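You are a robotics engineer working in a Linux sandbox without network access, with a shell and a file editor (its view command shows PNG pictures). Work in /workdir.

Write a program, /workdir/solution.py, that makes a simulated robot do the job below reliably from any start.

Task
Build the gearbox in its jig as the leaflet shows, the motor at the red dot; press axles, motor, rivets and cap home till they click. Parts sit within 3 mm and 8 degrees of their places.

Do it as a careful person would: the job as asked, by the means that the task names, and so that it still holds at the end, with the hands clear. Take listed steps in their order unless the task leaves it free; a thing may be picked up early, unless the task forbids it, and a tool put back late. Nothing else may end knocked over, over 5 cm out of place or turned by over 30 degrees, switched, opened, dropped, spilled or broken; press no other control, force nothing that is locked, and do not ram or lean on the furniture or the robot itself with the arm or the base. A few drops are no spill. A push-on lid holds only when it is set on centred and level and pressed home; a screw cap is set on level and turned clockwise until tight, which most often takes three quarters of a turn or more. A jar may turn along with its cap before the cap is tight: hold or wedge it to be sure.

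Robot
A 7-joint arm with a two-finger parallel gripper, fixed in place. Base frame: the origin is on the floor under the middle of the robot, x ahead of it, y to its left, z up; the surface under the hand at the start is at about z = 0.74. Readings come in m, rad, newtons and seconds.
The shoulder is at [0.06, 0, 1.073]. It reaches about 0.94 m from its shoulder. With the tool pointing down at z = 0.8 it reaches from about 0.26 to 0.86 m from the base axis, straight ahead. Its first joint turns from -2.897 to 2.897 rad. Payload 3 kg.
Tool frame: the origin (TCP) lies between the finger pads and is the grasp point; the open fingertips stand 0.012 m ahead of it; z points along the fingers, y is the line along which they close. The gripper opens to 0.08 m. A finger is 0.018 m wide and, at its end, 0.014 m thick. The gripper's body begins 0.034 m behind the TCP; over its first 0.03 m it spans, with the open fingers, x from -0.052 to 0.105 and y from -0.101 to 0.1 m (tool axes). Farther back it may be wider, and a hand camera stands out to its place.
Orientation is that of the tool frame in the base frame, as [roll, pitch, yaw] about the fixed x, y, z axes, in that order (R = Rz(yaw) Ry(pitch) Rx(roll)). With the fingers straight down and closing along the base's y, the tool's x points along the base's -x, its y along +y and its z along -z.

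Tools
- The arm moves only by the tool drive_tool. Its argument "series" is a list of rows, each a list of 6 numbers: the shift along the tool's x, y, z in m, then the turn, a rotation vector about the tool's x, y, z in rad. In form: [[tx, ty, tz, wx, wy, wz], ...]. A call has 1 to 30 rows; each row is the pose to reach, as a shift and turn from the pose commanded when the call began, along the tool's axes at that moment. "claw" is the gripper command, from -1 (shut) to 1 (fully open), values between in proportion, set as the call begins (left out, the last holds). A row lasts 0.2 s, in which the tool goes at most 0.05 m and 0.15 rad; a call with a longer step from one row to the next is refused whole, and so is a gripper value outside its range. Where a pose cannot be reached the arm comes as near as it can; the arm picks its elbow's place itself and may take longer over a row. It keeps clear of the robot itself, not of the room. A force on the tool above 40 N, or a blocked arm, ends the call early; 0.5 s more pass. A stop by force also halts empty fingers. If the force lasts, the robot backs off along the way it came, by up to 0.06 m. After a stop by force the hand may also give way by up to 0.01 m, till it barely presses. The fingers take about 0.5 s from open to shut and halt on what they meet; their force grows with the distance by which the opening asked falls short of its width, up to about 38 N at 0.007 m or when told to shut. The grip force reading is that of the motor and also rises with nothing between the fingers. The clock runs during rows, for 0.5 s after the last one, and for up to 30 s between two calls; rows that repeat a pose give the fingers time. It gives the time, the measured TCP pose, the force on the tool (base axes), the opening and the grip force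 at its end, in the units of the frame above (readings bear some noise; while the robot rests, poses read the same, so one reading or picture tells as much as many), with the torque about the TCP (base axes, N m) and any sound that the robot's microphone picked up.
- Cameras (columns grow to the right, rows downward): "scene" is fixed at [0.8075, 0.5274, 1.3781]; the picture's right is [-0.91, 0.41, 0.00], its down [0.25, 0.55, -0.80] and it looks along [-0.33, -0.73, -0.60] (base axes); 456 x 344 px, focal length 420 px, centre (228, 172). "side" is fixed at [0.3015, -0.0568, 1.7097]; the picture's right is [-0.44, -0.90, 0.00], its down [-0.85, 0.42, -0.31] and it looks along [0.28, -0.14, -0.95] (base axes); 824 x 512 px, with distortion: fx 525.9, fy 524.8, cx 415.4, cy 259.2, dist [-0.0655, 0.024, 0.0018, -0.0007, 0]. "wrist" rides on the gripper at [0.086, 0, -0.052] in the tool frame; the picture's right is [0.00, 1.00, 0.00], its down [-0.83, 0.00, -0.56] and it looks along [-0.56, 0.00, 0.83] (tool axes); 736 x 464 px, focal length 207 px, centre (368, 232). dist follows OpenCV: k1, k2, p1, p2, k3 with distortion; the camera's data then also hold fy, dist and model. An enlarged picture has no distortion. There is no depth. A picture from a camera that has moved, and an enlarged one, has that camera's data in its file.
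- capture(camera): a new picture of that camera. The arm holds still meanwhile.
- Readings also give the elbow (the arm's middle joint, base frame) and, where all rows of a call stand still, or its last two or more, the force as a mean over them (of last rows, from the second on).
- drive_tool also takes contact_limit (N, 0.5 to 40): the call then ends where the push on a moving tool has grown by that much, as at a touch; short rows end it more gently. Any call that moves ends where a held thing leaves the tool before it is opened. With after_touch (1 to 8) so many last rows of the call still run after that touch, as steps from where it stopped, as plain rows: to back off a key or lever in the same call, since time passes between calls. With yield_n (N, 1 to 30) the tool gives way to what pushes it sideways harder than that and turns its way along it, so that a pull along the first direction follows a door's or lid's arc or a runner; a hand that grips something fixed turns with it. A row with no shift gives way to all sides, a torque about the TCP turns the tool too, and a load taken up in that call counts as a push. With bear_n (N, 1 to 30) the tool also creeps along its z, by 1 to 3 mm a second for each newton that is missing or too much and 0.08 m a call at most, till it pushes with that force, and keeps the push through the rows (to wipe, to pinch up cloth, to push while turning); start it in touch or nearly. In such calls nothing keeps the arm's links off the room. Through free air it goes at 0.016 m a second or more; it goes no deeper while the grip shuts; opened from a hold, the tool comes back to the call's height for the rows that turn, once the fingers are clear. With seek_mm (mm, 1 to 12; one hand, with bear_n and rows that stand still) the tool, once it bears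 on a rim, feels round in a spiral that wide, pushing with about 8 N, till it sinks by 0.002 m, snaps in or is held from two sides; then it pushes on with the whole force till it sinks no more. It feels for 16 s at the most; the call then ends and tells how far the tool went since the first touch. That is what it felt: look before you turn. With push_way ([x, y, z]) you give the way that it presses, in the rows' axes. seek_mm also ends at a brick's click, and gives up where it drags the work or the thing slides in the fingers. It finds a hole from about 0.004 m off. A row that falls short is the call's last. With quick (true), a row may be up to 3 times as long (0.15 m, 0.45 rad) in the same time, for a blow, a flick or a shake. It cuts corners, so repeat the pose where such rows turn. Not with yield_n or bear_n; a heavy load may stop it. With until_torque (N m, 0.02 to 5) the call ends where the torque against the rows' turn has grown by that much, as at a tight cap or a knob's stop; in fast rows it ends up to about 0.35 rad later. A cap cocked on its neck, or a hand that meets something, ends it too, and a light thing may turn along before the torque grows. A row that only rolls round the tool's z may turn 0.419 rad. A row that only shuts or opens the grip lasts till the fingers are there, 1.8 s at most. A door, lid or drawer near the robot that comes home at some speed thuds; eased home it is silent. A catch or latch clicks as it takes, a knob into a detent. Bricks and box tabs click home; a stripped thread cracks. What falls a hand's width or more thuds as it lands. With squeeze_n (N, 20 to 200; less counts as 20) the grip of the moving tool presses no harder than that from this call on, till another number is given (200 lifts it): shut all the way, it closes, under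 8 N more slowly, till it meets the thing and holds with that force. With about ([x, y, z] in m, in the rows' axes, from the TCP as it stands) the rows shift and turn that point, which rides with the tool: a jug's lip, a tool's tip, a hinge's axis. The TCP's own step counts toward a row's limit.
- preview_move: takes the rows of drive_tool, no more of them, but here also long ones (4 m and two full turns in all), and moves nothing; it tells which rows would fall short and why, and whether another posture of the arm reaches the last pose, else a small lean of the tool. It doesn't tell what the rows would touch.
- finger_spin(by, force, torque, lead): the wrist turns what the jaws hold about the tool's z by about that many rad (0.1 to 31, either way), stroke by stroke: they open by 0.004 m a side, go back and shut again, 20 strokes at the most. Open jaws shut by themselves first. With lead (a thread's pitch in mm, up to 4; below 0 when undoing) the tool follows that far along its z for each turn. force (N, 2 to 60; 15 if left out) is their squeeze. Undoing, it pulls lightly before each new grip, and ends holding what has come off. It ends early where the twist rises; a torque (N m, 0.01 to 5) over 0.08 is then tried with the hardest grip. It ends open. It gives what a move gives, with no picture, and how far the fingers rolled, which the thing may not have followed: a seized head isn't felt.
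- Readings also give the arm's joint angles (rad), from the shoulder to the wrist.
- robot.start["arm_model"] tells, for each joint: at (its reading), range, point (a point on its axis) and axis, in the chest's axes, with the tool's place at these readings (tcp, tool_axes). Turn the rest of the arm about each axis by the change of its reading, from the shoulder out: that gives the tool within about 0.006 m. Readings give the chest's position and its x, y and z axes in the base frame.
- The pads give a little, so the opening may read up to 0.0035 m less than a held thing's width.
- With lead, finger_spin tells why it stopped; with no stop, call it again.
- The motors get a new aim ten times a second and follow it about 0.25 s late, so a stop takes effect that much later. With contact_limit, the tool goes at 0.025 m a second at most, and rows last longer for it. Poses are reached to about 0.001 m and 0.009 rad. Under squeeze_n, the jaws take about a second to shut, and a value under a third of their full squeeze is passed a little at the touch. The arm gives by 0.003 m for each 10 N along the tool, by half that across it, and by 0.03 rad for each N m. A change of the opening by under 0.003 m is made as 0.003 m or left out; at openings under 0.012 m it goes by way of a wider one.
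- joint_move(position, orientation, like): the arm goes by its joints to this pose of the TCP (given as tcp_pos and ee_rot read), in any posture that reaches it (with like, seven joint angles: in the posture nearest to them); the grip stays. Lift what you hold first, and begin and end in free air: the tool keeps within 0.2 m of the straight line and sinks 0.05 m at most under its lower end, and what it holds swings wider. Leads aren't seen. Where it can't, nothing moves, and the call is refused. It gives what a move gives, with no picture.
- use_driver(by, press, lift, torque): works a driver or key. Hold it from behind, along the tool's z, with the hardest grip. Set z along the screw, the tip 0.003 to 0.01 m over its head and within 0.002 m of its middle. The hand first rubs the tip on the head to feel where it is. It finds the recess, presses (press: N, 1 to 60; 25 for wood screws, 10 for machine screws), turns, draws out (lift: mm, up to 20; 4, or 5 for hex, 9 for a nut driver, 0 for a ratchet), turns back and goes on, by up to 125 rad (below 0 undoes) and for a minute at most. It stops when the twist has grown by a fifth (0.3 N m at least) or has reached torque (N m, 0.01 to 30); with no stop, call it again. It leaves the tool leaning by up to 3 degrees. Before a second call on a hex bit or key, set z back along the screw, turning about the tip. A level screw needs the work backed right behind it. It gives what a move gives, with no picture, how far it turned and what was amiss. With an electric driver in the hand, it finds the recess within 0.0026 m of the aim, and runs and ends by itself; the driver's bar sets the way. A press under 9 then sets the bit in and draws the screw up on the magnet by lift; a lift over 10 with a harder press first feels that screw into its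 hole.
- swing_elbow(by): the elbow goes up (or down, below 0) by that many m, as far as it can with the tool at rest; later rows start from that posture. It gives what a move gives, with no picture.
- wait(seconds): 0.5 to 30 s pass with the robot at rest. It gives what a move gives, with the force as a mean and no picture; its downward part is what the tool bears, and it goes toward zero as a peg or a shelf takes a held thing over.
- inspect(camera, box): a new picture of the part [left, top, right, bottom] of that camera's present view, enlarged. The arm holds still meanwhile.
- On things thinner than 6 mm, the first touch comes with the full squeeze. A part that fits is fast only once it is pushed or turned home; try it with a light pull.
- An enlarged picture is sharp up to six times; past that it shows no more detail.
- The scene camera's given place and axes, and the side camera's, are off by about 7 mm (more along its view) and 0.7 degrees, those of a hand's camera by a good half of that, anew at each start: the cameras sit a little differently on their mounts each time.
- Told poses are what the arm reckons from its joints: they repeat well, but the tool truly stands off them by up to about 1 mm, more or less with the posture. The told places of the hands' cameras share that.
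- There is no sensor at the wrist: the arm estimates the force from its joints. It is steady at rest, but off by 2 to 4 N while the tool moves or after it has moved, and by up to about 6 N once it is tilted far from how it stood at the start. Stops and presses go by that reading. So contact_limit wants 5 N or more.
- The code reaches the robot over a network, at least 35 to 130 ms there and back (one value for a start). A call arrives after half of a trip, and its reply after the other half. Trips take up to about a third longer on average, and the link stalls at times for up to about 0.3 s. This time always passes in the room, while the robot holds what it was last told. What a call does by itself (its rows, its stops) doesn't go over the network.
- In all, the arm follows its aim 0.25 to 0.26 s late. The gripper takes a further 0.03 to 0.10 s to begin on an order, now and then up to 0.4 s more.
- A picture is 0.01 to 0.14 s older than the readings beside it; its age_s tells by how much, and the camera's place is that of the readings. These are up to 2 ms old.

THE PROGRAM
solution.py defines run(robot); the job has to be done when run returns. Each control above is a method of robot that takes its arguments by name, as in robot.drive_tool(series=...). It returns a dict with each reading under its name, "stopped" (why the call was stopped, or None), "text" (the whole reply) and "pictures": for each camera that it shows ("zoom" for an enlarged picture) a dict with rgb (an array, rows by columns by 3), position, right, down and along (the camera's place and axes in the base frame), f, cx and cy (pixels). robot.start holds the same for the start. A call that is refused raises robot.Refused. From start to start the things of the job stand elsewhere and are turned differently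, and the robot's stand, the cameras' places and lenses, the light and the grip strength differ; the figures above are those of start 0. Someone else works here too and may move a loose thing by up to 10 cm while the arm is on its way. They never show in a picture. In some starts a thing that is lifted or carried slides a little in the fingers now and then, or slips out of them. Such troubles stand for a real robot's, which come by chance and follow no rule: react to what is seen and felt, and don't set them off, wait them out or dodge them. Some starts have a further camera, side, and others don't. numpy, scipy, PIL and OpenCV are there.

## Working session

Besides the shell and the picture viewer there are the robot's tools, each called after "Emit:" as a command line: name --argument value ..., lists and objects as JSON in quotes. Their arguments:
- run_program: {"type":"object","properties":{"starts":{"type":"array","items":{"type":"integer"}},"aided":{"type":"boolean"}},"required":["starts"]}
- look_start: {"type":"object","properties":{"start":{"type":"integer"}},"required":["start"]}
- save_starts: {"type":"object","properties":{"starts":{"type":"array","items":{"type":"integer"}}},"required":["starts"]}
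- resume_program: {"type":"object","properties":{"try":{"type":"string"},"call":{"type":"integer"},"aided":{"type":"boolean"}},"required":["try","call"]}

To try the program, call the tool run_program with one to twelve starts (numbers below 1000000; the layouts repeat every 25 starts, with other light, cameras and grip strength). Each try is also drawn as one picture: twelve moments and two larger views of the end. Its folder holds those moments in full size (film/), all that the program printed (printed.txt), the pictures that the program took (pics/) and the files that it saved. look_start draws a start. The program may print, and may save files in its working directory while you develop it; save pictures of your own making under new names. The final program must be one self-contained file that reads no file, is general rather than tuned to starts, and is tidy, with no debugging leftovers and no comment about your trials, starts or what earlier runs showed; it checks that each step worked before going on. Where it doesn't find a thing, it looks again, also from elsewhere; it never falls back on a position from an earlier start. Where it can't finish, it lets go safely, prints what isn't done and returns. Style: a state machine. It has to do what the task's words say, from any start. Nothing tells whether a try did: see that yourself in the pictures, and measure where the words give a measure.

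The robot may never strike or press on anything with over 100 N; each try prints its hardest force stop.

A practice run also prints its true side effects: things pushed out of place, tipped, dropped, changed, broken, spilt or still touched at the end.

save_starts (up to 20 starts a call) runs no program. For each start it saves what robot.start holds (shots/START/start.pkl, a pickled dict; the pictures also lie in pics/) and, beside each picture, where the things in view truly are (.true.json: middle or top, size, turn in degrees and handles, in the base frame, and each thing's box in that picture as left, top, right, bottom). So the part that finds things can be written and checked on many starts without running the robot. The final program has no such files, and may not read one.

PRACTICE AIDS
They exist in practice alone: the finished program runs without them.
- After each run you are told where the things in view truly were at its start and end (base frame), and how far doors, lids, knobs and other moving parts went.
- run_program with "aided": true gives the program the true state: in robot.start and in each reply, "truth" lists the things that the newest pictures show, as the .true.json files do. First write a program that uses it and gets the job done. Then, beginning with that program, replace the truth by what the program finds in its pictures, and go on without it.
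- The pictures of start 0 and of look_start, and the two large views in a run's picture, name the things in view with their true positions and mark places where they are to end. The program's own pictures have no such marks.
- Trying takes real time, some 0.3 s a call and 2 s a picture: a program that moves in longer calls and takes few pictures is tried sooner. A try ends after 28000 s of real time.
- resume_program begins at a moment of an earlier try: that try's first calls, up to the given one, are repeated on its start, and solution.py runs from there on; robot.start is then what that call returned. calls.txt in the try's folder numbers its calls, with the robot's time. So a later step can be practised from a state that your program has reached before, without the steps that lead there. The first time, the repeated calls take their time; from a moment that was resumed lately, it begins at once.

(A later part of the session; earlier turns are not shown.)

Emit:
run_program --starts '[1,3,4,6,7,8,9,10,11,12,13,14]'

```text
start 1: the program ran to its end; ended at 1017 s after 485 calls; force stops 0; side effects: none; picture: runs/021_start1/film.png
truly, at the start (base frame, m): grey gear case middle [0.462, 0.252, 0.757], turned -137.0 degrees; white gear middle [0.656, 0.511, 0.758], turned -45.0 degrees; white gear middle [0.691, 0.476, 0.758], turned -45.0 degrees; white gear middle [0.727, 0.44, 0.758], turned -45.0 degrees; orange output gear middle [0.762, 0.405, 0.77], turned -45.0 degrees; long red sleeve middle [0.837, 0.356, 0.754], turned 160.0 degrees; middle yellow sleeve middle [0.633, 0.411, 0.752], turned -148.0 degrees; blue top plate middle [0.71, 0.185, 0.75], turned -47.0 degrees; black feed roller middle [0.604, 0.181, 0.746],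 turned 57.0 degrees; small motor middle [0.584, 0.56, 0.748], turned -15.0 degrees; black push rivet middle [0.653, 0.147, 0.745], turned -164.0 degrees; black push rivet middle [0.536, 0.422, 0.746], turned -148.0 degrees; black push rivet middle [0.356, 0.448, 0.745], turned -130.0 degrees; black push rivet middle [0.591, 0.315, 0.745], turned -152.0 degrees; green shaft cap middle [0.86, 0.216, 0.744], turned 169.0 degrees; plate rest middle [0.71, 0.185, 0.744], turned -47.0 degrees
truly, at the end (base frame, m): grey gear case middle [0.44, 0.508, 0.765], turned -45.0 degrees; white gear middle [0.419, 0.529, 0.762], turned -8.0 degrees; white gear middle [0.436, 0.512, 0.766], turned -14.0 degrees; white gear middle [0.453, 0.495, 0.77], turned -12.0 degrees; orange output gear middle [0.47, 0.478, 0.786], turned -30.0 degrees; long red sleeve middle [0.836, 0.357, 0.754], turned 160.0 degrees; middle yellow sleeve middle [0.632, 0.411, 0.752], turned -148.0 degrees; short blue sleeve middle [0.722, 0.324, 0.75], turned 23.0 degrees; blue top plate middle [0.71, 0.185, 0.75], turned -47.0 degrees; black feed roller middle [0.604, 0.181, 0.746], turned 57.0 degrees; small motor middle [0.403, 0.545, 0.772], turned 136.0 degrees; black push rivet middle [0.653, 0.147, 0.745], turned -164.0 degrees; black push rivet middle [0.535, 0.422, 0.746], turned -147.0 degrees; black push rivet middle [0.356, 0.448, 0.745], turned -130.0 degrees; black push rivet middle [0.591, 0.315, 0.745], turned -152.0 degrees; green shaft cap middle [0.86, 0.216, 0.744], turned 169.0 degrees
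Not built in: red sleeve, yellow sleeve, blue sleeve, plate, rivet, rivet, rivet, rivet, roller, cap
built 10 cpu 231 {'SEARCH': 3, 'LOCATE': 41, 'PICK': 36, 'PRESS': 5}

start 3: the program ran to its end; ended at 969 s after 436 calls; force stops 1, the hardest at 40 N; side effects: none; picture: runs/021_start3/film.png
truly, at the start (base frame, m): grey gear case middle [0.379, 0.345, 0.757], turned -10.0 degrees; white gear middle [0.656, 0.511, 0.758], turned -45.0 degrees; white gear middle [0.691, 0.476, 0.758], turned -45.0 degrees; white gear middle [0.727, 0.44, 0.758], turned -45.0 degrees; orange output gear middle [0.747, 0.378, 0.762], turned 11.0 degrees; long red sleeve middle [0.458, 0.604, 0.748], turned 175.0 degrees; middle yellow sleeve middle [0.817, 0.296, 0.752], turned -142.0 degrees; short blue sleeve middle [0.582, 0.112, 0.744], turned 4.0 degrees; blue top plate middle [0.666, 0.21, 0.75], turned -45.0 degrees; black feed roller middle [0.465, 0.208, 0.746], turned 39.0 degrees; small motor middle [0.492, 0.475, 0.757], turned 159.0 degrees; black push rivet middle [0.858, 0.25, 0.745], turned 83.0 degrees; black push rivet middle [0.798, 0.194, 0.745], turned -28.0 degrees; black push rivet middle [0.537, 0.184, 0.745], turned -39.0 degrees; black push rivet middle [0.494, 0.268, 0.745], turned 44.0 degrees; green shaft cap middle [0.559, 0.271, 0.744], turned 20.0 degrees
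truly, at the end (base frame, m): grey gear case middle [0.44, 0.507, 0.765], turned -45.0 degrees; white gear middle [0.419, 0.529, 0.762], turned 0.0 degrees; white gear middle [0.691, 0.476, 0.758], turned -45.0 degrees; white gear middle [0.727, 0.44, 0.758], turned -45.0 degrees; orange output gear middle [0.747, 0.378, 0.762], turned 11.0 degrees; long red sleeve middle [0.458, 0.604, 0.748], turned 175.0 degrees; middle yellow sleeve middle [0.817, 0.296, 0.752], turned -142.0 degrees; short blue sleeve middle [0.582, 0.112, 0.744], turned 4.0 degrees; blue top plate middle [0.666, 0.21, 0.75], turned -45.0 degrees; black feed roller middle [0.465, 0.208, 0.746], turned 39.0 degrees; steel axle middle [0.419, 0.529, 0.769], turned -31.0 degrees; steel axle middle [0.436, 0.511, 0.769], turned 15.0 degrees; steel axle middle [0.453, 0.494, 0.769], turned 15.0 degrees; small motor middle [0.251, 0.464, 0.748], turned -14.0 degrees; black push rivet middle [0.858, 0.25, 0.745], turned 83.0 degrees; black push rivet middle [0.798, 0.194, 0.745], turned -28.0 degrees
Not built in: axle, white gear, white gear, output gear, motor, red sleeve, yellow sleeve, blue sleeve, plate, rivet, rivet, rivet, rivet, roller, cap
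built 5 cpu 337 {'SEARCH': 6, 'LOCATE': 33, 'PICK': 15, 'PRESS': 4}

start 4: the program ran to its end; ended at 1266 s after 559 calls; force stops 1, the hardest at 40 N; side effects: none; picture: runs/021_start4/film.png
truly, at the start (base frame, m): grey gear case middle [0.337, 0.323, 0.757], turned 146.0 degrees; white gear middle [0.656, 0.511, 0.758], turned -45.0 degrees; white gear middle [0.691, 0.476, 0.758], turned -45.0 degrees; white gear middle [0.727, 0.44, 0.758], turned -45.0 degrees; orange output gear middle [0.796, 0.328, 0.762], turned 87.0 degrees; long red sleeve middle [0.535, 0.553, 0.748], turned 19.0 degrees; middle yellow sleeve middle [0.803, 0.189, 0.746], turned -141.0 degrees; blue top plate middle [0.649, 0.152, 0.75], turned -41.0 degrees; black feed roller middle [0.816, 0.398, 0.751], turned 86.0 degrees; small motor middle [0.555, 0.381, 0.748], turned 83.0 degrees; black push rivet middle [0.841, 0.256, 0.745], turned 148.0 degrees; black push rivet middle [0.874, 0.267, 0.745], turned 89.0 degrees; black push rivet middle [0.544, 0.506, 0.745], turned -168.0 degrees; black push rivet middle [0.774, 0.444, 0.746], turned 46.0 degrees; green shaft cap middle [0.579, 0.309, 0.744], turned -35.0 degrees
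truly, at the end (base frame, m): grey gear case middle [0.44, 0.507, 0.765], turned -45.0 degrees; white gear middle [0.419, 0.527, 0.762], turned -17.0 degrees; white gear middle [0.436, 0.511, 0.766], turned 16.0 degrees; white gear middle [0.453, 0.494, 0.77], turned -16.0 degrees; orange output gear middle [0.47, 0.477, 0.786], turned 102.0 degrees; long red sleeve middle [0.34, 0.403, 0.748], turned 2.0 degrees; middle yellow sleeve middle [0.803, 0.189, 0.746], turned -141.0 degrees; short blue sleeve middle [0.593, 0.537, 0.744], turned 48.0 degrees; blue top plate middle [0.439, 0.289, 0.741], turned 30.0 degrees; black feed roller middle [0.816, 0.398, 0.751], turned 85.0 degrees; steel axle middle [0.419, 0.528, 0.769], turned -42.0 degrees; steel axle middle [0.436, 0.511, 0.769], turned 15.0 degrees; small motor middle [0.403, 0.544, 0.772], turned -45.0 degrees; black push rivet middle [0.841, 0.256, 0.745], turned 148.0 degrees; black push rivet middle [0.874, 0.267, 0.745], turned 89.0 degrees; black push rivet middle [0.544, 0.506, 0.745], turned -168.0 degrees
Not built in: axle, red sleeve, yellow sleeve, blue sleeve, plate, rivet, rivet, rivet, rivet, roller, cap
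built 9 cpu 460 {'SEARCH': 4, 'LOCATE': 38, 'PICK': 24, 'PRESS': 5}

start 6: the program ran to its end; ended at 1202 s after 593 calls; force stops 2, the hardest at 40 N; side effects: none; picture: runs/021_start6/film.png
truly, at the start (base frame, m): grey gear case middle [0.435, 0.009, 0.757], turned -18.0 degrees; white gear middle [0.775, -0.052, 0.758], turned -90.0 degrees; white gear middle [0.775, -0.102, 0.758], turned -90.0 degrees; white gear middle [0.775, -0.152, 0.758], turned -90.0 degrees; orange output gear middle [0.775, -0.202, 0.77], turned -90.0 degrees; long red sleeve middle [0.739, -0.057, 0.754], turned -73.0 degrees; middle yellow sleeve middle [0.521, -0.327, 0.746], turned -129.0 degrees; short blue sleeve middle [0.542, -0.038, 0.744], turned -16.0 degrees; blue top plate middle [0.583, -0.271, 0.75], turned -91.0 degrees; black feed roller middle [0.792, -0.301, 0.752], turned 94.0 degrees; small motor middle [0.696, 0.023, 0.748], turned -124.0 degrees; black push rivet middle [0.641, -0.243, 0.751], turned -77.0 degrees; black push rivet middle [0.587, -0.146, 0.745], turned 50.0 degrees; black push rivet middle [0.826, -0.144, 0.745], turned -138.0 degrees; black push rivet middle [0.765, 0.056, 0.745], turned -110.0 degrees; green shaft cap middle [0.4, -0.134, 0.744], turned 111.0 degrees
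truly, at the end (base frame, m): grey gear case middle [0.62, 0.098, 0.765], turned -90.0 degrees; white gear middle [0.62, 0.128, 0.762], turned -14.0 degrees; white gear middle [0.62, 0.104, 0.766], turned -30.0 degrees; white gear middle [0.62, 0.08, 0.77], turned -30.0 degrees; orange output gear middle [0.62, 0.056, 0.786], turned -75.0 degrees; long red sleeve middle [0.444, 0.254, 0.748], turned -45.0 degrees; middle yellow sleeve middle [0.521, -0.327, 0.746], turned -129.0 degrees; short blue sleeve middle [0.542, -0.038, 0.744], turned -16.0 degrees; blue top plate middle [0.421, 0.379, 0.741], turned 45.0 degrees; black feed roller middle [0.792, -0.301, 0.752], turned 93.0 degrees; steel axle middle [0.62, 0.128, 0.768], turned -75.0 degrees; steel axle middle [0.62, 0.104, 0.769], turned -30.0 degrees; small motor middle [0.62, 0.151, 0.772], turned 89.0 degrees; black push rivet middle [0.642, -0.243, 0.751], turned 13.0 degrees; black push rivet middle [0.587, -0.146, 0.745], turned 50.0 degrees; black push rivet middle [0.826, -0.144, 0.745], turned -138.0 degrees
Not built in: axle, red sleeve, yellow sleeve, blue sleeve, plate, rivet, rivet, rivet, rivet, roller, cap
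built 9 cpu 340 {'SEARCH': 7, 'LOCATE': 38, 'PICK': 21, 'PRESS': 5}

start 7: the program ran to its end; ended at 1554 s after 683 calls; force stops 0; side effects: none; picture: runs/021_start7/film.png
truly, at the start (base frame, m): grey gear case middle [0.469, -0.097, 0.757], turned 69.0 degrees; white gear middle [0.775, -0.102, 0.758], turned -90.0 degrees; white gear middle [0.775, -0.152, 0.758], turned -90.0 degrees; white gear middle [0.775, -0.202, 0.758], turned -90.0 degrees; orange output gear middle [0.802, -0.285, 0.762], turned -93.0 degrees; long red sleeve middle [0.813, -0.362, 0.748], turned -111.0 degrees; middle yellow sleeve middle [0.694, -0.43, 0.746], turned -94.0 degrees; short blue sleeve middle [0.817, -0.418, 0.744], turned -6.0 degrees; blue top plate middle [0.496, -0.329, 0.75], turned -62.0 degrees; black feed roller middle [0.584, -0.177, 0.746], turned -95.0 degrees; small motor middle [0.752, -0.018, 0.748], turned 136.0 degrees; black push rivet middle [0.603, -0.276, 0.745], turned -89.0 degrees; black push rivet middle [0.441, -0.202, 0.745], turned 78.0 degrees; black push rivet middle [0.658, -0.343, 0.751], turned -138.0 degrees; black push rivet middle [0.694, 0.011, 0.745], turned -127.0 degrees; green shaft cap middle [0.526, 0.068, 0.744], turned -58.0 degrees
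truly, at the end (base frame, m): grey gear case middle [0.62, 0.048, 0.765], turned -90.0 degrees; white gear middle [0.619, 0.078, 0.762], turned 0.0 degrees; white gear middle [0.619, 0.054, 0.766], turned -37.0 degrees; white gear middle [0.619, 0.03, 0.77], turned -30.0 degrees; orange output gear middle [0.619, 0.006, 0.786], turned -76.0 degrees; long red sleeve middle [0.62, 0.078, 0.773], turned 166.0 degrees; middle yellow sleeve middle [0.62, 0.054, 0.775], turned 46.0 degrees; short blue sleeve middle [0.817, -0.418, 0.744], turned -6.0 degrees; blue top plate middle [0.496, -0.329, 0.75], turned -62.0 degrees; black feed roller middle [0.584, -0.177, 0.746], turned -95.0 degrees; steel axle middle [0.62, 0.03, 0.769], turned -30.0 degrees; small motor middle [0.62, 0.101, 0.772], turned 89.0 degrees; black push rivet middle [0.603, -0.276, 0.745], turned -89.0 degrees; black push rivet middle [0.441, -0.202, 0.745], turned 78.0 degrees; black push rivet middle [0.659, -0.344, 0.751], turned -48.0 degrees; black push rivet middle [0.694, 0.011, 0.745], turned -127.0 degrees
Not built in: blue sleeve, plate, rivet, rivet, rivet, rivet, roller, cap
built 12 cpu 585 {'SEARCH': 7, 'LOCATE': 52, 'PICK': 27, 'PRESS': 6}

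start 8: the program ran to its end; ended at 1368 s after 672 calls; force stops 0; side effects: none; picture: runs/021_start8/film.png
truly, at the start (base frame, m): grey gear case middle [0.396, -0.176, 0.757], turned 59.0 degrees; white gear middle [0.784, -0.06, 0.758], turned -91.0 degrees; white gear middle [0.783, -0.11, 0.758], turned -91.0 degrees; white gear middle [0.783, -0.16, 0.758], turned -91.0 degrees; orange output gear middle [0.752, -0.232, 0.762], turned 100.0 degrees; long red sleeve middle [0.694, 0.121, 0.748], turned 79.0 degrees; middle yellow sleeve middle [0.611, -0.385, 0.746], turned 100.0 degrees; short blue sleeve middle [0.759, 0.021, 0.744], turned -73.0 degrees; blue top plate middle [0.57, -0.273, 0.75], turned -90.0 degrees; black feed roller middle [0.635, -0.15, 0.75], turned -125.0 degrees; small motor middle [0.631, 0.013, 0.756], turned -114.0 degrees; black push rivet middle [0.633, -0.352, 0.745], turned 155.0 degrees; black push rivet middle [0.764, 0.068, 0.745], turned 54.0 degrees; black push rivet middle [0.559, -0.147, 0.745], turned -36.0 degrees; black push rivet middle [0.518, -0.391, 0.745], turned 142.0 degrees; green shaft cap middle [0.702, -0.277, 0.75], turned 63.0 degrees
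truly, at the end (base frame, m): grey gear case middle [0.619, 0.097, 0.768], turned -88.0 degrees; white gear middle [0.618, 0.128, 0.766], turned -16.0 degrees; white gear middle [0.618, 0.103, 0.769], turned -36.0 degrees; white gear middle [0.619, 0.079, 0.772], turned -36.0 degrees; orange output gear middle [0.621, 0.055, 0.788], turned 114.0 degrees; long red sleeve middle [0.449, 0.251, 0.748], turned 30.0 degrees; middle yellow sleeve middle [0.611, -0.385, 0.746], turned 100.0 degrees; short blue sleeve middle [0.759, 0.021, 0.744], turned -73.0 degrees; blue top plate middle [0.57, -0.273, 0.75], turned -90.0 degrees; black feed roller middle [0.636, -0.15, 0.75], turned -125.0 degrees; steel axle middle [0.618, 0.128, 0.773], turned -75.0 degrees; steel axle middle [0.619, 0.103, 0.772], turned -29.0 degrees; steel axle middle [0.619, 0.079, 0.771], turned -29.0 degrees; small motor middle [0.617, 0.15, 0.778], turned 91.0 degrees; black push rivet middle [0.622, -0.258, 0.745], turned -112.0 degrees; black push rivet middle [0.764, 0.068, 0.745], turned 54.0 degrees
Not built in: axle, red sleeve, yellow sleeve, blue sleeve, plate, rivet, rivet, rivet, rivet, roller, cap
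built 9 cpu 449 {'SEARCH': 8, 'LOCATE': 42, 'PICK': 32, 'PRESS': 6}

start 9: the program ran to its end; ended at 1663 s after 848 calls; force stops 0; side effects: none; picture: runs/021_start9/film.png
truly, at the start (base frame, m): grey gear case middle [0.464, 0.002, 0.757], turned 43.0 degrees; white gear middle [0.775, -0.003, 0.758], turned -90.0 degrees; white gear middle [0.775, -0.053, 0.758], turned -90.0 degrees; white gear middle [0.775, -0.103, 0.758], turned -90.0 degrees; orange output gear middle [0.754, -0.189, 0.762], turned 112.0 degrees; long red sleeve middle [0.829, 0.167, 0.748], turned -61.0 degrees; middle yellow sleeve middle [0.639, -0.335, 0.746], turned -90.0 degrees; short blue sleeve middle [0.529, 0.105, 0.744], turned -28.0 degrees; blue top plate middle [0.452, -0.194, 0.75], turned -98.0 degrees; black feed roller middle [0.723, -0.276, 0.752], turned -83.0 degrees; small motor middle [0.726, 0.034, 0.752], turned 90.0 degrees; black push rivet middle [0.567, -0.289, 0.745], turned -7.0 degrees; black push rivet middle [0.528, -0.195, 0.745], turned 155.0 degrees; black push rivet middle [0.478, -0.292, 0.745], turned -83.0 degrees; black push rivet middle [0.778, 0.12, 0.745], turned -102.0 degrees; green shaft cap middle [0.707, 0.08, 0.744], turned 60.0 degrees
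truly, at the end (base frame, m): grey gear case middle [0.62, 0.147, 0.765], turned -90.0 degrees; white gear middle [0.62, 0.177, 0.762], turned -16.0 degrees; white gear middle [0.62, 0.153, 0.766], turned -46.0 degrees; white gear middle [0.62, 0.129, 0.77], turned -42.0 degrees; orange output gear middle [0.62, 0.105, 0.786], turned 143.0 degrees; long red sleeve middle [0.62, 0.177, 0.773], turned 15.0 degrees; middle yellow sleeve middle [0.62, 0.153, 0.775], turned -154.0 degrees; short blue sleeve middle [0.62, 0.129, 0.777], turned 1.0 degrees; blue top plate middle [0.621, 0.147, 0.783], turned -90.0 degrees; black feed roller middle [0.723, -0.276, 0.752], turned -83.0 degrees; small motor middle [0.62, 0.2, 0.772], turned -90.0 degrees; black push rivet middle [0.567, -0.289, 0.745], turned -7.0 degrees; black push rivet middle [0.528, -0.195, 0.745], turned 155.0 degrees; black push rivet middle [0.478, -0.292, 0.745], turned -83.0 degrees; black push rivet middle [0.475, 0.201, 0.748], turned 107.0 degrees; green shaft cap middle [0.707, 0.08, 0.744], turned 60.0 degrees
Not built in: rivet, rivet, rivet, rivet, roller, cap
built 14 cpu 375 {'SEARCH': 5, 'LOCATE': 44, 'PICK': 41, 'PRESS': 5}

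start 10: the program ran to its end; ended at 1945 s after 1016 calls; force stops 1, the hardest at 46 N; side effects: wj flux tipped; wj flux was pushed out of place; picture: runs/021_start10/film.png
truly, at the start (base frame, m): grey gear case middle [0.9, 0.278, 0.757], turned 50.0 degrees; white gear middle [0.656, 0.511, 0.758], turned -45.0 degrees; white gear middle [0.691, 0.476, 0.758], turned -45.0 degrees; white gear middle [0.727, 0.44, 0.758], turned -45.0 degrees; orange output gear middle [0.745, 0.355, 0.762], turned 40.0 degrees; long red sleeve middle [0.56, 0.538, 0.748], turned 144.0 degrees; middle yellow sleeve middle [0.495, 0.197, 0.746], turned 33.0 degrees; short blue sleeve middle [0.502, 0.372, 0.744], turned 133.0 degrees; blue top plate middle [0.655, 0.181, 0.75], turned -22.0 degrees; black feed roller middle [0.55, 0.311, 0.746], turned -81.0 degrees; small motor middle [0.54, 0.503, 0.748], turned 44.0 degrees; black push rivet middle [0.596, 0.6, 0.745], turned 25.0 degrees; black push rivet middle [0.774, 0.316, 0.751], turned -36.0 degrees; black push rivet middle [0.599, 0.362, 0.746], turned -99.0 degrees; black push rivet middle [0.493, 0.589, 0.745], turned -123.0 degrees; green shaft cap middle [0.803, 0.284, 0.75], turned -153.0 degrees
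truly, at the end (base frame, m): grey gear case middle [0.44, 0.508, 0.765], turned -45.0 degrees; white gear middle [0.419, 0.529, 0.762], turned 44.0 degrees; white gear middle [0.436, 0.512, 0.766], turned 14.0 degrees; white gear middle [0.453, 0.495, 0.77], turned -3.0 degrees; orange output gear middle [0.47, 0.479, 0.787], turned 44.0 degrees; long red sleeve middle [0.419, 0.529, 0.773], turned -152.0 degrees; middle yellow sleeve middle [0.436, 0.512, 0.775], turned 104.0 degrees; short blue sleeve middle [0.453, 0.495, 0.777], turned 177.0 degrees; blue top plate middle [0.441, 0.508, 0.783], turned -45.0 degrees; black feed roller middle [0.47, 0.479, 0.791], turned -67.0 degrees; steel axle middle [0.453, 0.495, 0.769], turned 16.0 degrees; small motor middle [0.403, 0.545, 0.772], turned -44.0 degrees; black push rivet middle [0.412, 0.566, 0.784], turned -117.0 degrees; black push rivet middle [0.498, 0.48, 0.784], turned 0.0 degrees; black push rivet middle [0.468, 0.45, 0.784], turned -60.0 degrees; black push rivet middle [0.383, 0.536, 0.784], turned -119.0 degrees
The gearbox is built.
built 20 cpu 369 {'SEARCH': 4, 'LOCATE': 58, 'PICK': 58, 'PRESS': 11}

start 11: the program did not end by itself; ended at 139 s after 78 calls; force stops 0; side effects: none; picture: runs/021_start11/film.png
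truly, at the start (base frame, m): grey gear case middle [0.453, 0.066, 0.757], turned 119.0 degrees; white gear middle [0.775, -0.002, 0.758], turned -90.0 degrees; white gear middle [0.775, -0.052, 0.758], turned -90.0 degrees; white gear middle [0.775, -0.102, 0.758], turned -90.0 degrees; orange output gear middle [0.747, -0.168, 0.762], turned -121.0 degrees; long red sleeve middle [0.826, -0.315, 0.748], turned 86.0 degrees; middle yellow sleeve middle [0.716, -0.32, 0.746], turned -176.0 degrees; short blue sleeve middle [0.464, -0.115, 0.744], turned -107.0 degrees; blue top plate middle [0.492, -0.228, 0.75], turned -84.0 degrees; black feed roller middle [0.623, -0.332, 0.746], turned -167.0 degrees; small motor middle [0.715, 0.08, 0.748], turned -173.0 degrees; black push rivet middle [0.715, -0.064, 0.751], turned -66.0 degrees; black push rivet middle [0.819, -0.197, 0.748], turned 8.0 degrees; black push rivet middle [0.587, 0.014, 0.745], turned 140.0 degrees; black push rivet middle [0.417, -0.124, 0.745], turned -162.0 degrees; green shaft cap middle [0.797, -0.163, 0.75], turned -85.0 degrees
truly, at the end (base frame, m): grey gear case middle [0.62, 0.147, 0.765], turned -90.0 degrees; white gear middle [0.775, -0.002, 0.758], turned -90.0 degrees; white gear middle [0.775, -0.052, 0.758], turned -90.0 degrees; white gear middle [0.775, -0.102, 0.758], turned -90.0 degrees; orange output gear middle [0.747, -0.168, 0.762], turned -121.0 degrees; long red sleeve middle [0.826, -0.315, 0.748], turned 86.0 degrees; middle yellow sleeve middle [0.716, -0.32, 0.746], turned -176.0 degrees; blue top plate middle [0.492, -0.228, 0.75], turned -84.0 degrees; black feed roller middle [0.623, -0.332, 0.746], turned -167.0 degrees; steel axle middle [0.662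, -0.037, 0.762], turned -90.0 degrees; steel axle middle [0.662, -0.073, 0.762], turned -90.0 degrees; steel axle middle [0.662, -0.109, 0.762], turned -90.0 degrees; small motor middle [0.715, 0.08, 0.748], turned -173.0 degrees; black push rivet middle [0.717, -0.064, 0.751], turned 24.0 degrees; black push rivet middle [0.819, -0.197, 0.748], turned 8.0 degrees; black push rivet middle [0.587, 0.014, 0.745], turned 140.0 degrees

start 12: the program did not end by itself; ended at 139 s after 78 calls; force stops 0; side effects: none; picture: runs/021_start12/film.png
truly, at the start (base frame, m): grey gear case middle [0.449, -0.096, 0.757], turned 165.0 degrees; white gear middle [0.775, -0.002, 0.758], turned -90.0 degrees; white gear middle [0.775, -0.052, 0.758], turned -90.0 degrees; white gear middle [0.775, -0.102, 0.758], turned -90.0 degrees; orange output gear middle [0.775, -0.152, 0.77], turned -90.0 degrees; long red sleeve middle [0.673, -0.325, 0.748], turned 163.0 degrees; middle yellow sleeve middle [0.818, -0.194, 0.745], turned 92.0 degrees; short blue sleeve middle [0.549, -0.12, 0.744], turned -145.0 degrees; blue top plate middle [0.574, -0.241, 0.75], turned -95.0 degrees; black feed roller middle [0.708, -0.21, 0.752], turned -124.0 degrees; small motor middle [0.728, 0.017, 0.754], turned 49.0 degrees; black push rivet middle [0.718, -0.351, 0.745], turned -167.0 degrees; black push rivet middle [0.639, -0.081, 0.751], turned -97.0 degrees; black push rivet middle [0.511, -0.282, 0.745], turned 75.0 degrees; black push rivet middle [0.817, -0.266, 0.748], turned -12.0 degrees; green shaft cap middle [0.571, -0.074, 0.744], turned -26.0 degrees
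truly, at the end (base frame, m): grey gear case middle [0.62, 0.148, 0.765], turned -90.0 degrees; white gear middle [0.775, -0.002, 0.758], turned -90.0 degrees; white gear middle [0.775, -0.052, 0.758], turned -90.0 degrees; white gear middle [0.775, -0.102, 0.758], turned -90.0 degrees; orange output gear middle [0.775, -0.152, 0.77], turned -90.0 degrees; long red sleeve middle [0.673, -0.325, 0.748], turned 163.0 degrees; middle yellow sleeve middle [0.818, -0.194, 0.745], turned 92.0 degrees; short blue sleeve middle [0.549, -0.12, 0.744], turned -145.0 degrees; blue top plate middle [0.574, -0.241, 0.75], turned -95.0 degrees; black feed roller middle [0.708, -0.21, 0.752], turned -124.0 degrees; steel axle middle [0.662, -0.037, 0.762], turned -90.0 degrees; steel axle middle [0.662, -0.073, 0.762], turned -90.0 degrees; steel axle middle [0.662, -0.109, 0.762], turned -90.0 degrees; small motor middle [0.728, 0.017, 0.754], turned 23.0 degrees; black push rivet middle [0.718, -0.351, 0.745], turned -167.0 degrees; black push rivet middle [0.64, -0.081, 0.751], turned -7.0 degrees

start 13: the program did not end by itself; ended at 98 s after 49 calls; force stops 0; side effects: none; picture: runs/021_start13/film.png
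truly, at the start (base frame, m): grey gear case middle [0.492, -0.022, 0.757], turned -171.0 degrees; white gear middle [0.775, -0.002, 0.758], turned -90.0 degrees; white gear middle [0.775, -0.052, 0.758], turned -90.0 degrees; white gear middle [0.775, -0.102, 0.758], turned -90.0 degrees; orange output gear middle [0.735, -0.2, 0.762], turned 76.0 degrees; long red sleeve middle [0.718, -0.314, 0.748], turned 137.0 degrees; middle yellow sleeve middle [0.593, -0.051, 0.746], turned 87.0 degrees; short blue sleeve middle [0.722, 0.182, 0.744], turned 72.0 degrees; blue top plate middle [0.57, -0.223, 0.75], turned -90.0 degrees; black feed roller middle [0.765, -0.335, 0.746], turned 61.0 degrees; small motor middle [0.625, 0.011, 0.751], turned 180.0 degrees; black push rivet middle [0.54, -0.322, 0.745], turned 143.0 degrees; black push rivet middle [0.551, -0.108, 0.745], turned 13.0 degrees; black push rivet middle [0.413, -0.099, 0.745], turned 60.0 degrees; black push rivet middle [0.849, -0.286, 0.745], turned -130.0 degrees; green shaft cap middle [0.684, -0.352, 0.744], turned 163.0 degrees
truly, at the end (base frame, m): grey gear case middle [0.62, 0.148, 0.765], turned -90.0 degrees; white gear middle [0.775, -0.002, 0.758], turned -90.0 degrees; white gear middle [0.775, -0.052, 0.758], turned -90.0 degrees; white gear middle [0.775, -0.102, 0.758], turned -90.0 degrees; orange output gear middle [0.735, -0.2, 0.762], turned 76.0 degrees; long red sleeve middle [0.718, -0.314, 0.748], turned 137.0 degrees; middle yellow sleeve middle [0.593, -0.051, 0.746], turned 87.0 degrees; short blue sleeve middle [0.722, 0.182, 0.744], turned 72.0 degrees; blue top plate middle [0.57, -0.223, 0.75], turned -90.0 degrees; black feed roller middle [0.765, -0.335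, 0.746], turned 61.0 degrees; steel axle middle [0.662, -0.001, 0.762], turned -90.0 degrees; steel axle middle [0.662, -0.037, 0.762], turned -90.0 degrees; steel axle middle [0.662, -0.073, 0.762], turned -90.0 degrees; steel axle middle [0.662, -0.109, 0.762], turned -90.0 degrees; small motor middle [0.625, 0.011, 0.751], turned 180.0 degrees; black push rivet middle [0.54, -0.322, 0.745], turned 143.0 degrees

start 14: the program did not end by itself; ended at 101 s after 57 calls; force stops 0; side effects: none; picture: runs/021_start14/film.png
truly, at the start (base frame, m): grey gear case middle [0.417, -0.069, 0.757], turned -84.0 degrees; white gear middle [0.775, -0.152, 0.758], turned -90.0 degrees; white gear middle [0.775, -0.202, 0.758], turned -90.0 degrees; white gear middle [0.775, -0.252, 0.758], turned -90.0 degrees; orange output gear middle [0.741, -0.402, 0.762], turned -123.0 degrees; long red sleeve middle [0.768, -0.468, 0.748], turned -105.0 degrees; middle yellow sleeve middle [0.635, -0.444, 0.746], turned 20.0 degrees; short blue sleeve middle [0.712, -0.014, 0.744], turned 98.0 degrees; blue top plate middle [0.57, -0.372, 0.75], turned -90.0 degrees; black feed roller middle [0.705, -0.489, 0.746], turned -144.0 degrees; small motor middle [0.718, -0.152, 0.766], turned -90.0 degrees; black push rivet middle [0.611, -0.391, 0.745], turned -90.0 degrees; black push rivet middle [0.779, -0.36, 0.751], turned -162.0 degrees; black push rivet middle [0.721, -0.065, 0.745], turned 164.0 degrees; black push rivet middle [0.485, -0.219, 0.745], turned -87.0 degrees; green shaft cap middle [0.665, -0.112, 0.747], turned 9.0 degrees
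truly, at the end (base frame, m): grey gear case middle [0.62, -0.002, 0.765], turned -90.0 degrees; white gear middle [0.775, -0.152, 0.758], turned -90.0 degrees; white gear middle [0.775, -0.202, 0.758], turned -90.0 degrees; white gear middle [0.775, -0.252, 0.758], turned -90.0 degrees; orange output gear middle [0.741, -0.402, 0.762], turned -123.0 degrees; long red sleeve middle [0.768, -0.468, 0.748], turned -105.0 degrees; middle yellow sleeve middle [0.635, -0.444, 0.746], turned 20.0 degrees; short blue sleeve middle [0.712, -0.014, 0.744], turned 98.0 degrees; blue top plate middle [0.57, -0.372, 0.75], turned -90.0 degrees; black feed roller middle [0.705, -0.489, 0.746], turned -144.0 degrees; steel axle middle [0.662, -0.151, 0.762], turned -90.0 degrees; steel axle middle [0.662, -0.187, 0.762], turned -90.0 degrees; steel axle middle [0.662, -0.223, 0.762], turned -90.0 degrees; steel axle middle [0.662, -0.259, 0.762], turned -90.0 degrees; small motor middle [0.718, -0.152, 0.766], turned -90.0 degrees; black push rivet middle [0.611, -0.391, 0.745], turned -90.0 degrees
```

```bash
cd /workdir; for s in 11 13; do ls -la --time-style=full-iso runs/021_start$s | head -12 | cut -c30-; tail -3 runs/021_start$s/printed.txt; done; ls -la --time-style=full-iso runs/021_start*/log.pkl runs/021_start*/start.pkl| cut -c30-; df -h /workdir | tail -1; du -sh runs
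```

```text
4096 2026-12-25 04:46:09.079481364 +0000 .
4096 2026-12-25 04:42:03.687471013 +0000 ..
1559 1970-01-01 00:00:00.000000000 +0000 calls.txt
4096 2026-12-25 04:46:09.015481361 +0000 film
4883 1970-01-01 00:00:00.000000000 +0000 film.png
4096 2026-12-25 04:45:53.347274702 +0000 pics
   0 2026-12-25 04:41:36.451469865 +0000 printed.txt
4096 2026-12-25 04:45:56.713708580 +0000 snaps
7281 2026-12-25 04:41:35.945644434 +0000 solution.py
3937 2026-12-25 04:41:37.915469926 +0000 start.pkl
4907 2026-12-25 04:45:56.713708580 +0000 trace.txt

4096 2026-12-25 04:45:25.679479533 +0000 .
4096 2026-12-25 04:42:03.687471013 +0000 ..
 948 1970-01-01 00:00:00.000000000 +0000 calls.txt
4096 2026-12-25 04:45:25.223479514 +0000 film
9098 1970-01-01 00:00:00.000000000 +0000 film.png
4096 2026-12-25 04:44:58.474375034 +0000 pics
   0 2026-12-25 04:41:33.515469741 +0000 printed.txt
4096 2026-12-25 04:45:07.139011941 +0000 snaps
7281 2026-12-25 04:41:33.099647658 +0000 solution.py
3930 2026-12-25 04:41:34.965767743 +0000 start.pkl
3172 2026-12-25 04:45:07.139011941 +0000 trace.txt
686 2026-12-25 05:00:35.555517910 +0000 runs/021_start1/log.pkl
918 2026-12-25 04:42:06.837716940 +0000 runs/021_start1/start.pkl
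627 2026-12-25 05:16:07.003557197 +0000 runs/021_start10/log.pkl
919 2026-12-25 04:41:07.991468664 +0000 runs/021_start10/start.pkl
937 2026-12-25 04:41:37.915469926 +0000 runs/021_start11/start.pkl
934 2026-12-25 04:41:33.357728423 +0000 runs/021_start12/start.pkl
930 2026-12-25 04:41:34.965767743 +0000 runs/021_start13/start.pkl
934 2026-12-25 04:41:07.808693209 +0000 runs/021_start14/start.pkl
639 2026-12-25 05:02:00.796578625 +0000 runs/021_start3/log.pkl
924 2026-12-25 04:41:06.880010355 +0000 runs/021_start3/start.pkl
088 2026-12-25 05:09:53.827541457 +0000 runs/021_start4/log.pkl
919 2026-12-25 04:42:04.681792128 +0000 runs/021_start4/start.pkl
571 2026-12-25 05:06:06.027531849 +0000 runs/021_start6/log.pkl
926 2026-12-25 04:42:07.035471155 +0000 runs/021_start6/start.pkl
044 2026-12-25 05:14:05.183552059 +0000 runs/021_start7/log.pkl
921 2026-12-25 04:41:38.223469939 +0000 runs/021_start7/start.pkl
656 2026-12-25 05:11:16.231544933 +0000 runs/021_start8/log.pkl
922 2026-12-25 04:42:00.977807928 +0000 runs/021_start8/start.pkl
463 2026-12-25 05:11:30.911545552 +0000 runs/021_start9/log.pkl
928 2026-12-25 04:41:09.376391710 +0000 runs/021_start9/start.pkl
/dev/vda        252G  4.1G   78G   6% /
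2.6G	runs
```

```bash
cd /workdir; python dev/an.py 021_start1 021_start3 021_start4 | cut -c1-900
```

```text
== 021_start1 
30 case: L30(.72 t0) seat0.1,0/0 
49 axle: L49(.62 t0) seat0.0,0/0 P15 * L74(.62 t0) seat0.0,0/0 P15 * L101(.62 t0) seat0.0,0/0 P15 * L127(.63 t0) seat0.0,0/0 P15 * 
152 white gear: L152(.81 t0) seat2.5,0/0 L171(.74 t0) seat2.5,0/0 L190(.75 t0) seat2.8,4/4 
212 output gear: L212(.78 t0) seat0.9,8/8 
231 motor: L231(.72 t90) lying5.4,4/4 L245(.73 t90) seat6.0,34/56 pick249>LOCATE[met=0.82 gap=26.9] L251(.74 t90) seat6.0,34/56 pick255>LOCATE[met=0.84 gap=26.9] L257(.76 t90) seat5.7,30/60 pick261>LOCATE[met=0.78 gap=26.9] L263(.75 t90) seat5.5,30/60 pick267>LOCATE[met=0.76 gap=26.9] L269( t90)>SEARCH SEARCH269 L290(.74 t89) seat4.8,30/59 A301(h.74 d1.1 r2 g.79) C(0.2 0.7 0.4) home0.9,0/0 P14 * 
322 red sleeve: L322(.78 t0) seat2.2,25/25 pick326>LOCATE[met=0.97 gap=15.2] L328(.84 t0) seat2.2,25/25 pick332>LOCATE[met=0.96 gap=15.2] L334(.85 t0) seat2.2,25/25 pick338>LOCATE[met=0.97 gap=15.2] L340(.85 t0) seat2.2,25/25 pick344>LOCATE[met=0.96 gap=15.2] L346( t0)>SEARCH SEARCH346 L367(.87 t0) seat2.2,25/25 pick371>LOCATE[met=0.97 gap=15.2] L373(.85 t0) seat2.2,25/25 pick377>LOCATE[met=0.97 gap=15.2] L379(.84 t0) seat2.2,25/25 pick383>LOCATE[met=0.97 gap=15.2] L385(.85 t0) seat2.2,25/25 pick389>LOCATE[met=0.97 gap=15.2] L391( t0)>SEARCH SEARCH391 L412(.89 t0) seat1.8,25/25 pick416>LOCATE[met=0.96 gap=15.2] L418(.87 t0) seat1.8,25/25 pick422>LOCATE[met=0.97 gap=15.2] L424(.85 t0) seat1.8,25/25 pick428>LOCATE[met=0.97 gap=15.2] L430(.80 t0) seat1.8,25/25 pick434>LOCATE[met=0.97 gap=15.2] L436( t0)>CHOOSE L436(.85 t0) seat1.8,25/25 pick440>LOCATE[met=0.96 gap=15.2] L442(.84 t0) seat1.8
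== 021_start3 SEARCH34 
73 motor: L73(.50 t88) lying6.4,4/19 pick77>LOCATE[met=0.72 gap=26.6] L79(.50 t92) lying6.4,4/18 
93 case: L93(.69 t0) seat0.2,0/0 
112 axle: L112(.67 t0) seat0.0,0/0 P17 * L137(.67 t0) seat0.0,0/0 P18 * L159(.71 t0) seat0.0,0/0 P17 * L181(.68 t0) seat0.0,0/0 P16 * 
207 white gear: L207(.80 t0) seat2.5,0/0 POP221 
226 axle: L226(.37 t0)>SEARCH SEARCH230 L248(.22 t90)>CHOOSE L252(.09 t90)>CHOOSE L256(.45 t90)>CHOOSE L260(.37 t90)>SEARCH SEARCH264 L282(.24 t90)>CHOOSE L286(.39 t90)>CHOOSE L290(.50 t90) aside12.2,15/15 pick294>LOCATE[met=0.00 gap=34.8] L297(.43 t90)>CHOOSE L302(.06 t90)>SEARCH SEARCH306 L324(0.00 t90)>SEARCH SEARCH328 L346(.19 t90)>CHOOSE L351(0.01 t90)>CHOOSE L356(.59 t94) seat4.3,30/56 pick360>LOCATE[met=0.47 row 8: the forc gap=9.6] L365(.60 t90) lying6.8,0/0 pick369>LOCATE[met=0.50 gap=9.6] L371(.59 t91) lying6.8,0/1 pick375>LOCATE[met=0.50 row 8: the forc gap=9.6] L380(.58 t93) lying7.4,4/7 pick384>LOCATE[met=0.54 row 1: the forc gap=10.0] L391( t93)>SEARCH SEARCH391 L409(.45 t91) lying6.3,0/1 pick414>LOCATE[met=0.55 gap=10.0] L416(.41 t91)>CHOOSE L420( t90)>CHOOSE L420(.38 t90)>CHOOSE L425(.47 t96) noplan 
429 plate: L429(.89 t0) upright5.6,8/8 pick433>LOCATE[met=0.98 gap=59.6] L435( t0)>FINISH
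== 021_start4 
40 case: L40(.70 t0) seat0.2,0/0 
65 axle: L65(.62 t0) seat0.0,0/0 P12 * L91(.63 t0) seat0.0,0/0 x P13 * L125(.61 t0) seat0.0,0/0 P11 * L147(.59 t0) seat0.0,0/0 P24 * 
171 white gear: L171(.78 t0) seat2.5,0/0 L190(.75 t0) seat2.5,0/0 L209(.76 t0) seat2.8,4/4 A220(h.87 d0.6 r4 g.69) 
231 output gear: L231(.80 t0) seat0.9,8/8 
250 motor: L250(.75 t90) lying5.4,0/0 L264(.76 t90) holder6.1,48/42 A275(h.63 d1.4 r0 g.74) L281(.59 t0) seat0.8,0/0 C(0.1 1.4 0.8) home0.9,0/0 P15 * 
313 red sleeve: L313(.92 t0) seat0.9,0/0 A324(h.94 d1.5 r1 g.77) POP327 L336(.84 t0) upright3.2,0/0 
350 axle: L350(.41 t0)>SEARCH SEARCH354 L372(.55 t91) noplan 
376 plate: L376(.85 t0) upright6.5,0/0 
390 axle: L390(.36 t91)>SEARCH SEARCH394 L412(.41 t90)>CHOOSE L416(.44 t90)>CHOOSE L420(.53 t84) lying7.9,6/0 pick424>LOCATE[met=0.51 gap=38.8] L431(.53 t80) lying9.2,10/0 pick435>LOCATE[met=0.49 row 8: the forc gap=38.8] L440(.52 t93) lying8.1,3/0 pick444>LOCATE[met=0.69 gap=38.8] L446(.53 t85) lying8.0,5/0 pick450>LOCATE[met=0.54 row 1: the forc gap=39.1] L457( t85)>SEARCH SEARCH457 L479(.48 t85) lying9.3,21/20 pick483>LOCATE[met=0.38 gap=39.1] L490(.46 t104) seat2.6,50/26 pick494>LOCATE[met=0.10 gap=9.9] L496(.51 t89) lying8.5,12/12 pick500>LOCATE[met=0.03 gap=39.1] L503(.50 t88) lying8.7,20/20 pick507>LOCATE[met=0.50 gap=39.1] L514( t88)>SEARCH SEARCH514 L532(.52 t90) noplan L536(.49 t90) noplan L540(.55 t90) noplan L544(.49 t90) noplan L548( t90)>CHOOSE L548(.57 t86) noplan L552(.48 t90) noplan L556( t90)>FINISH
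```

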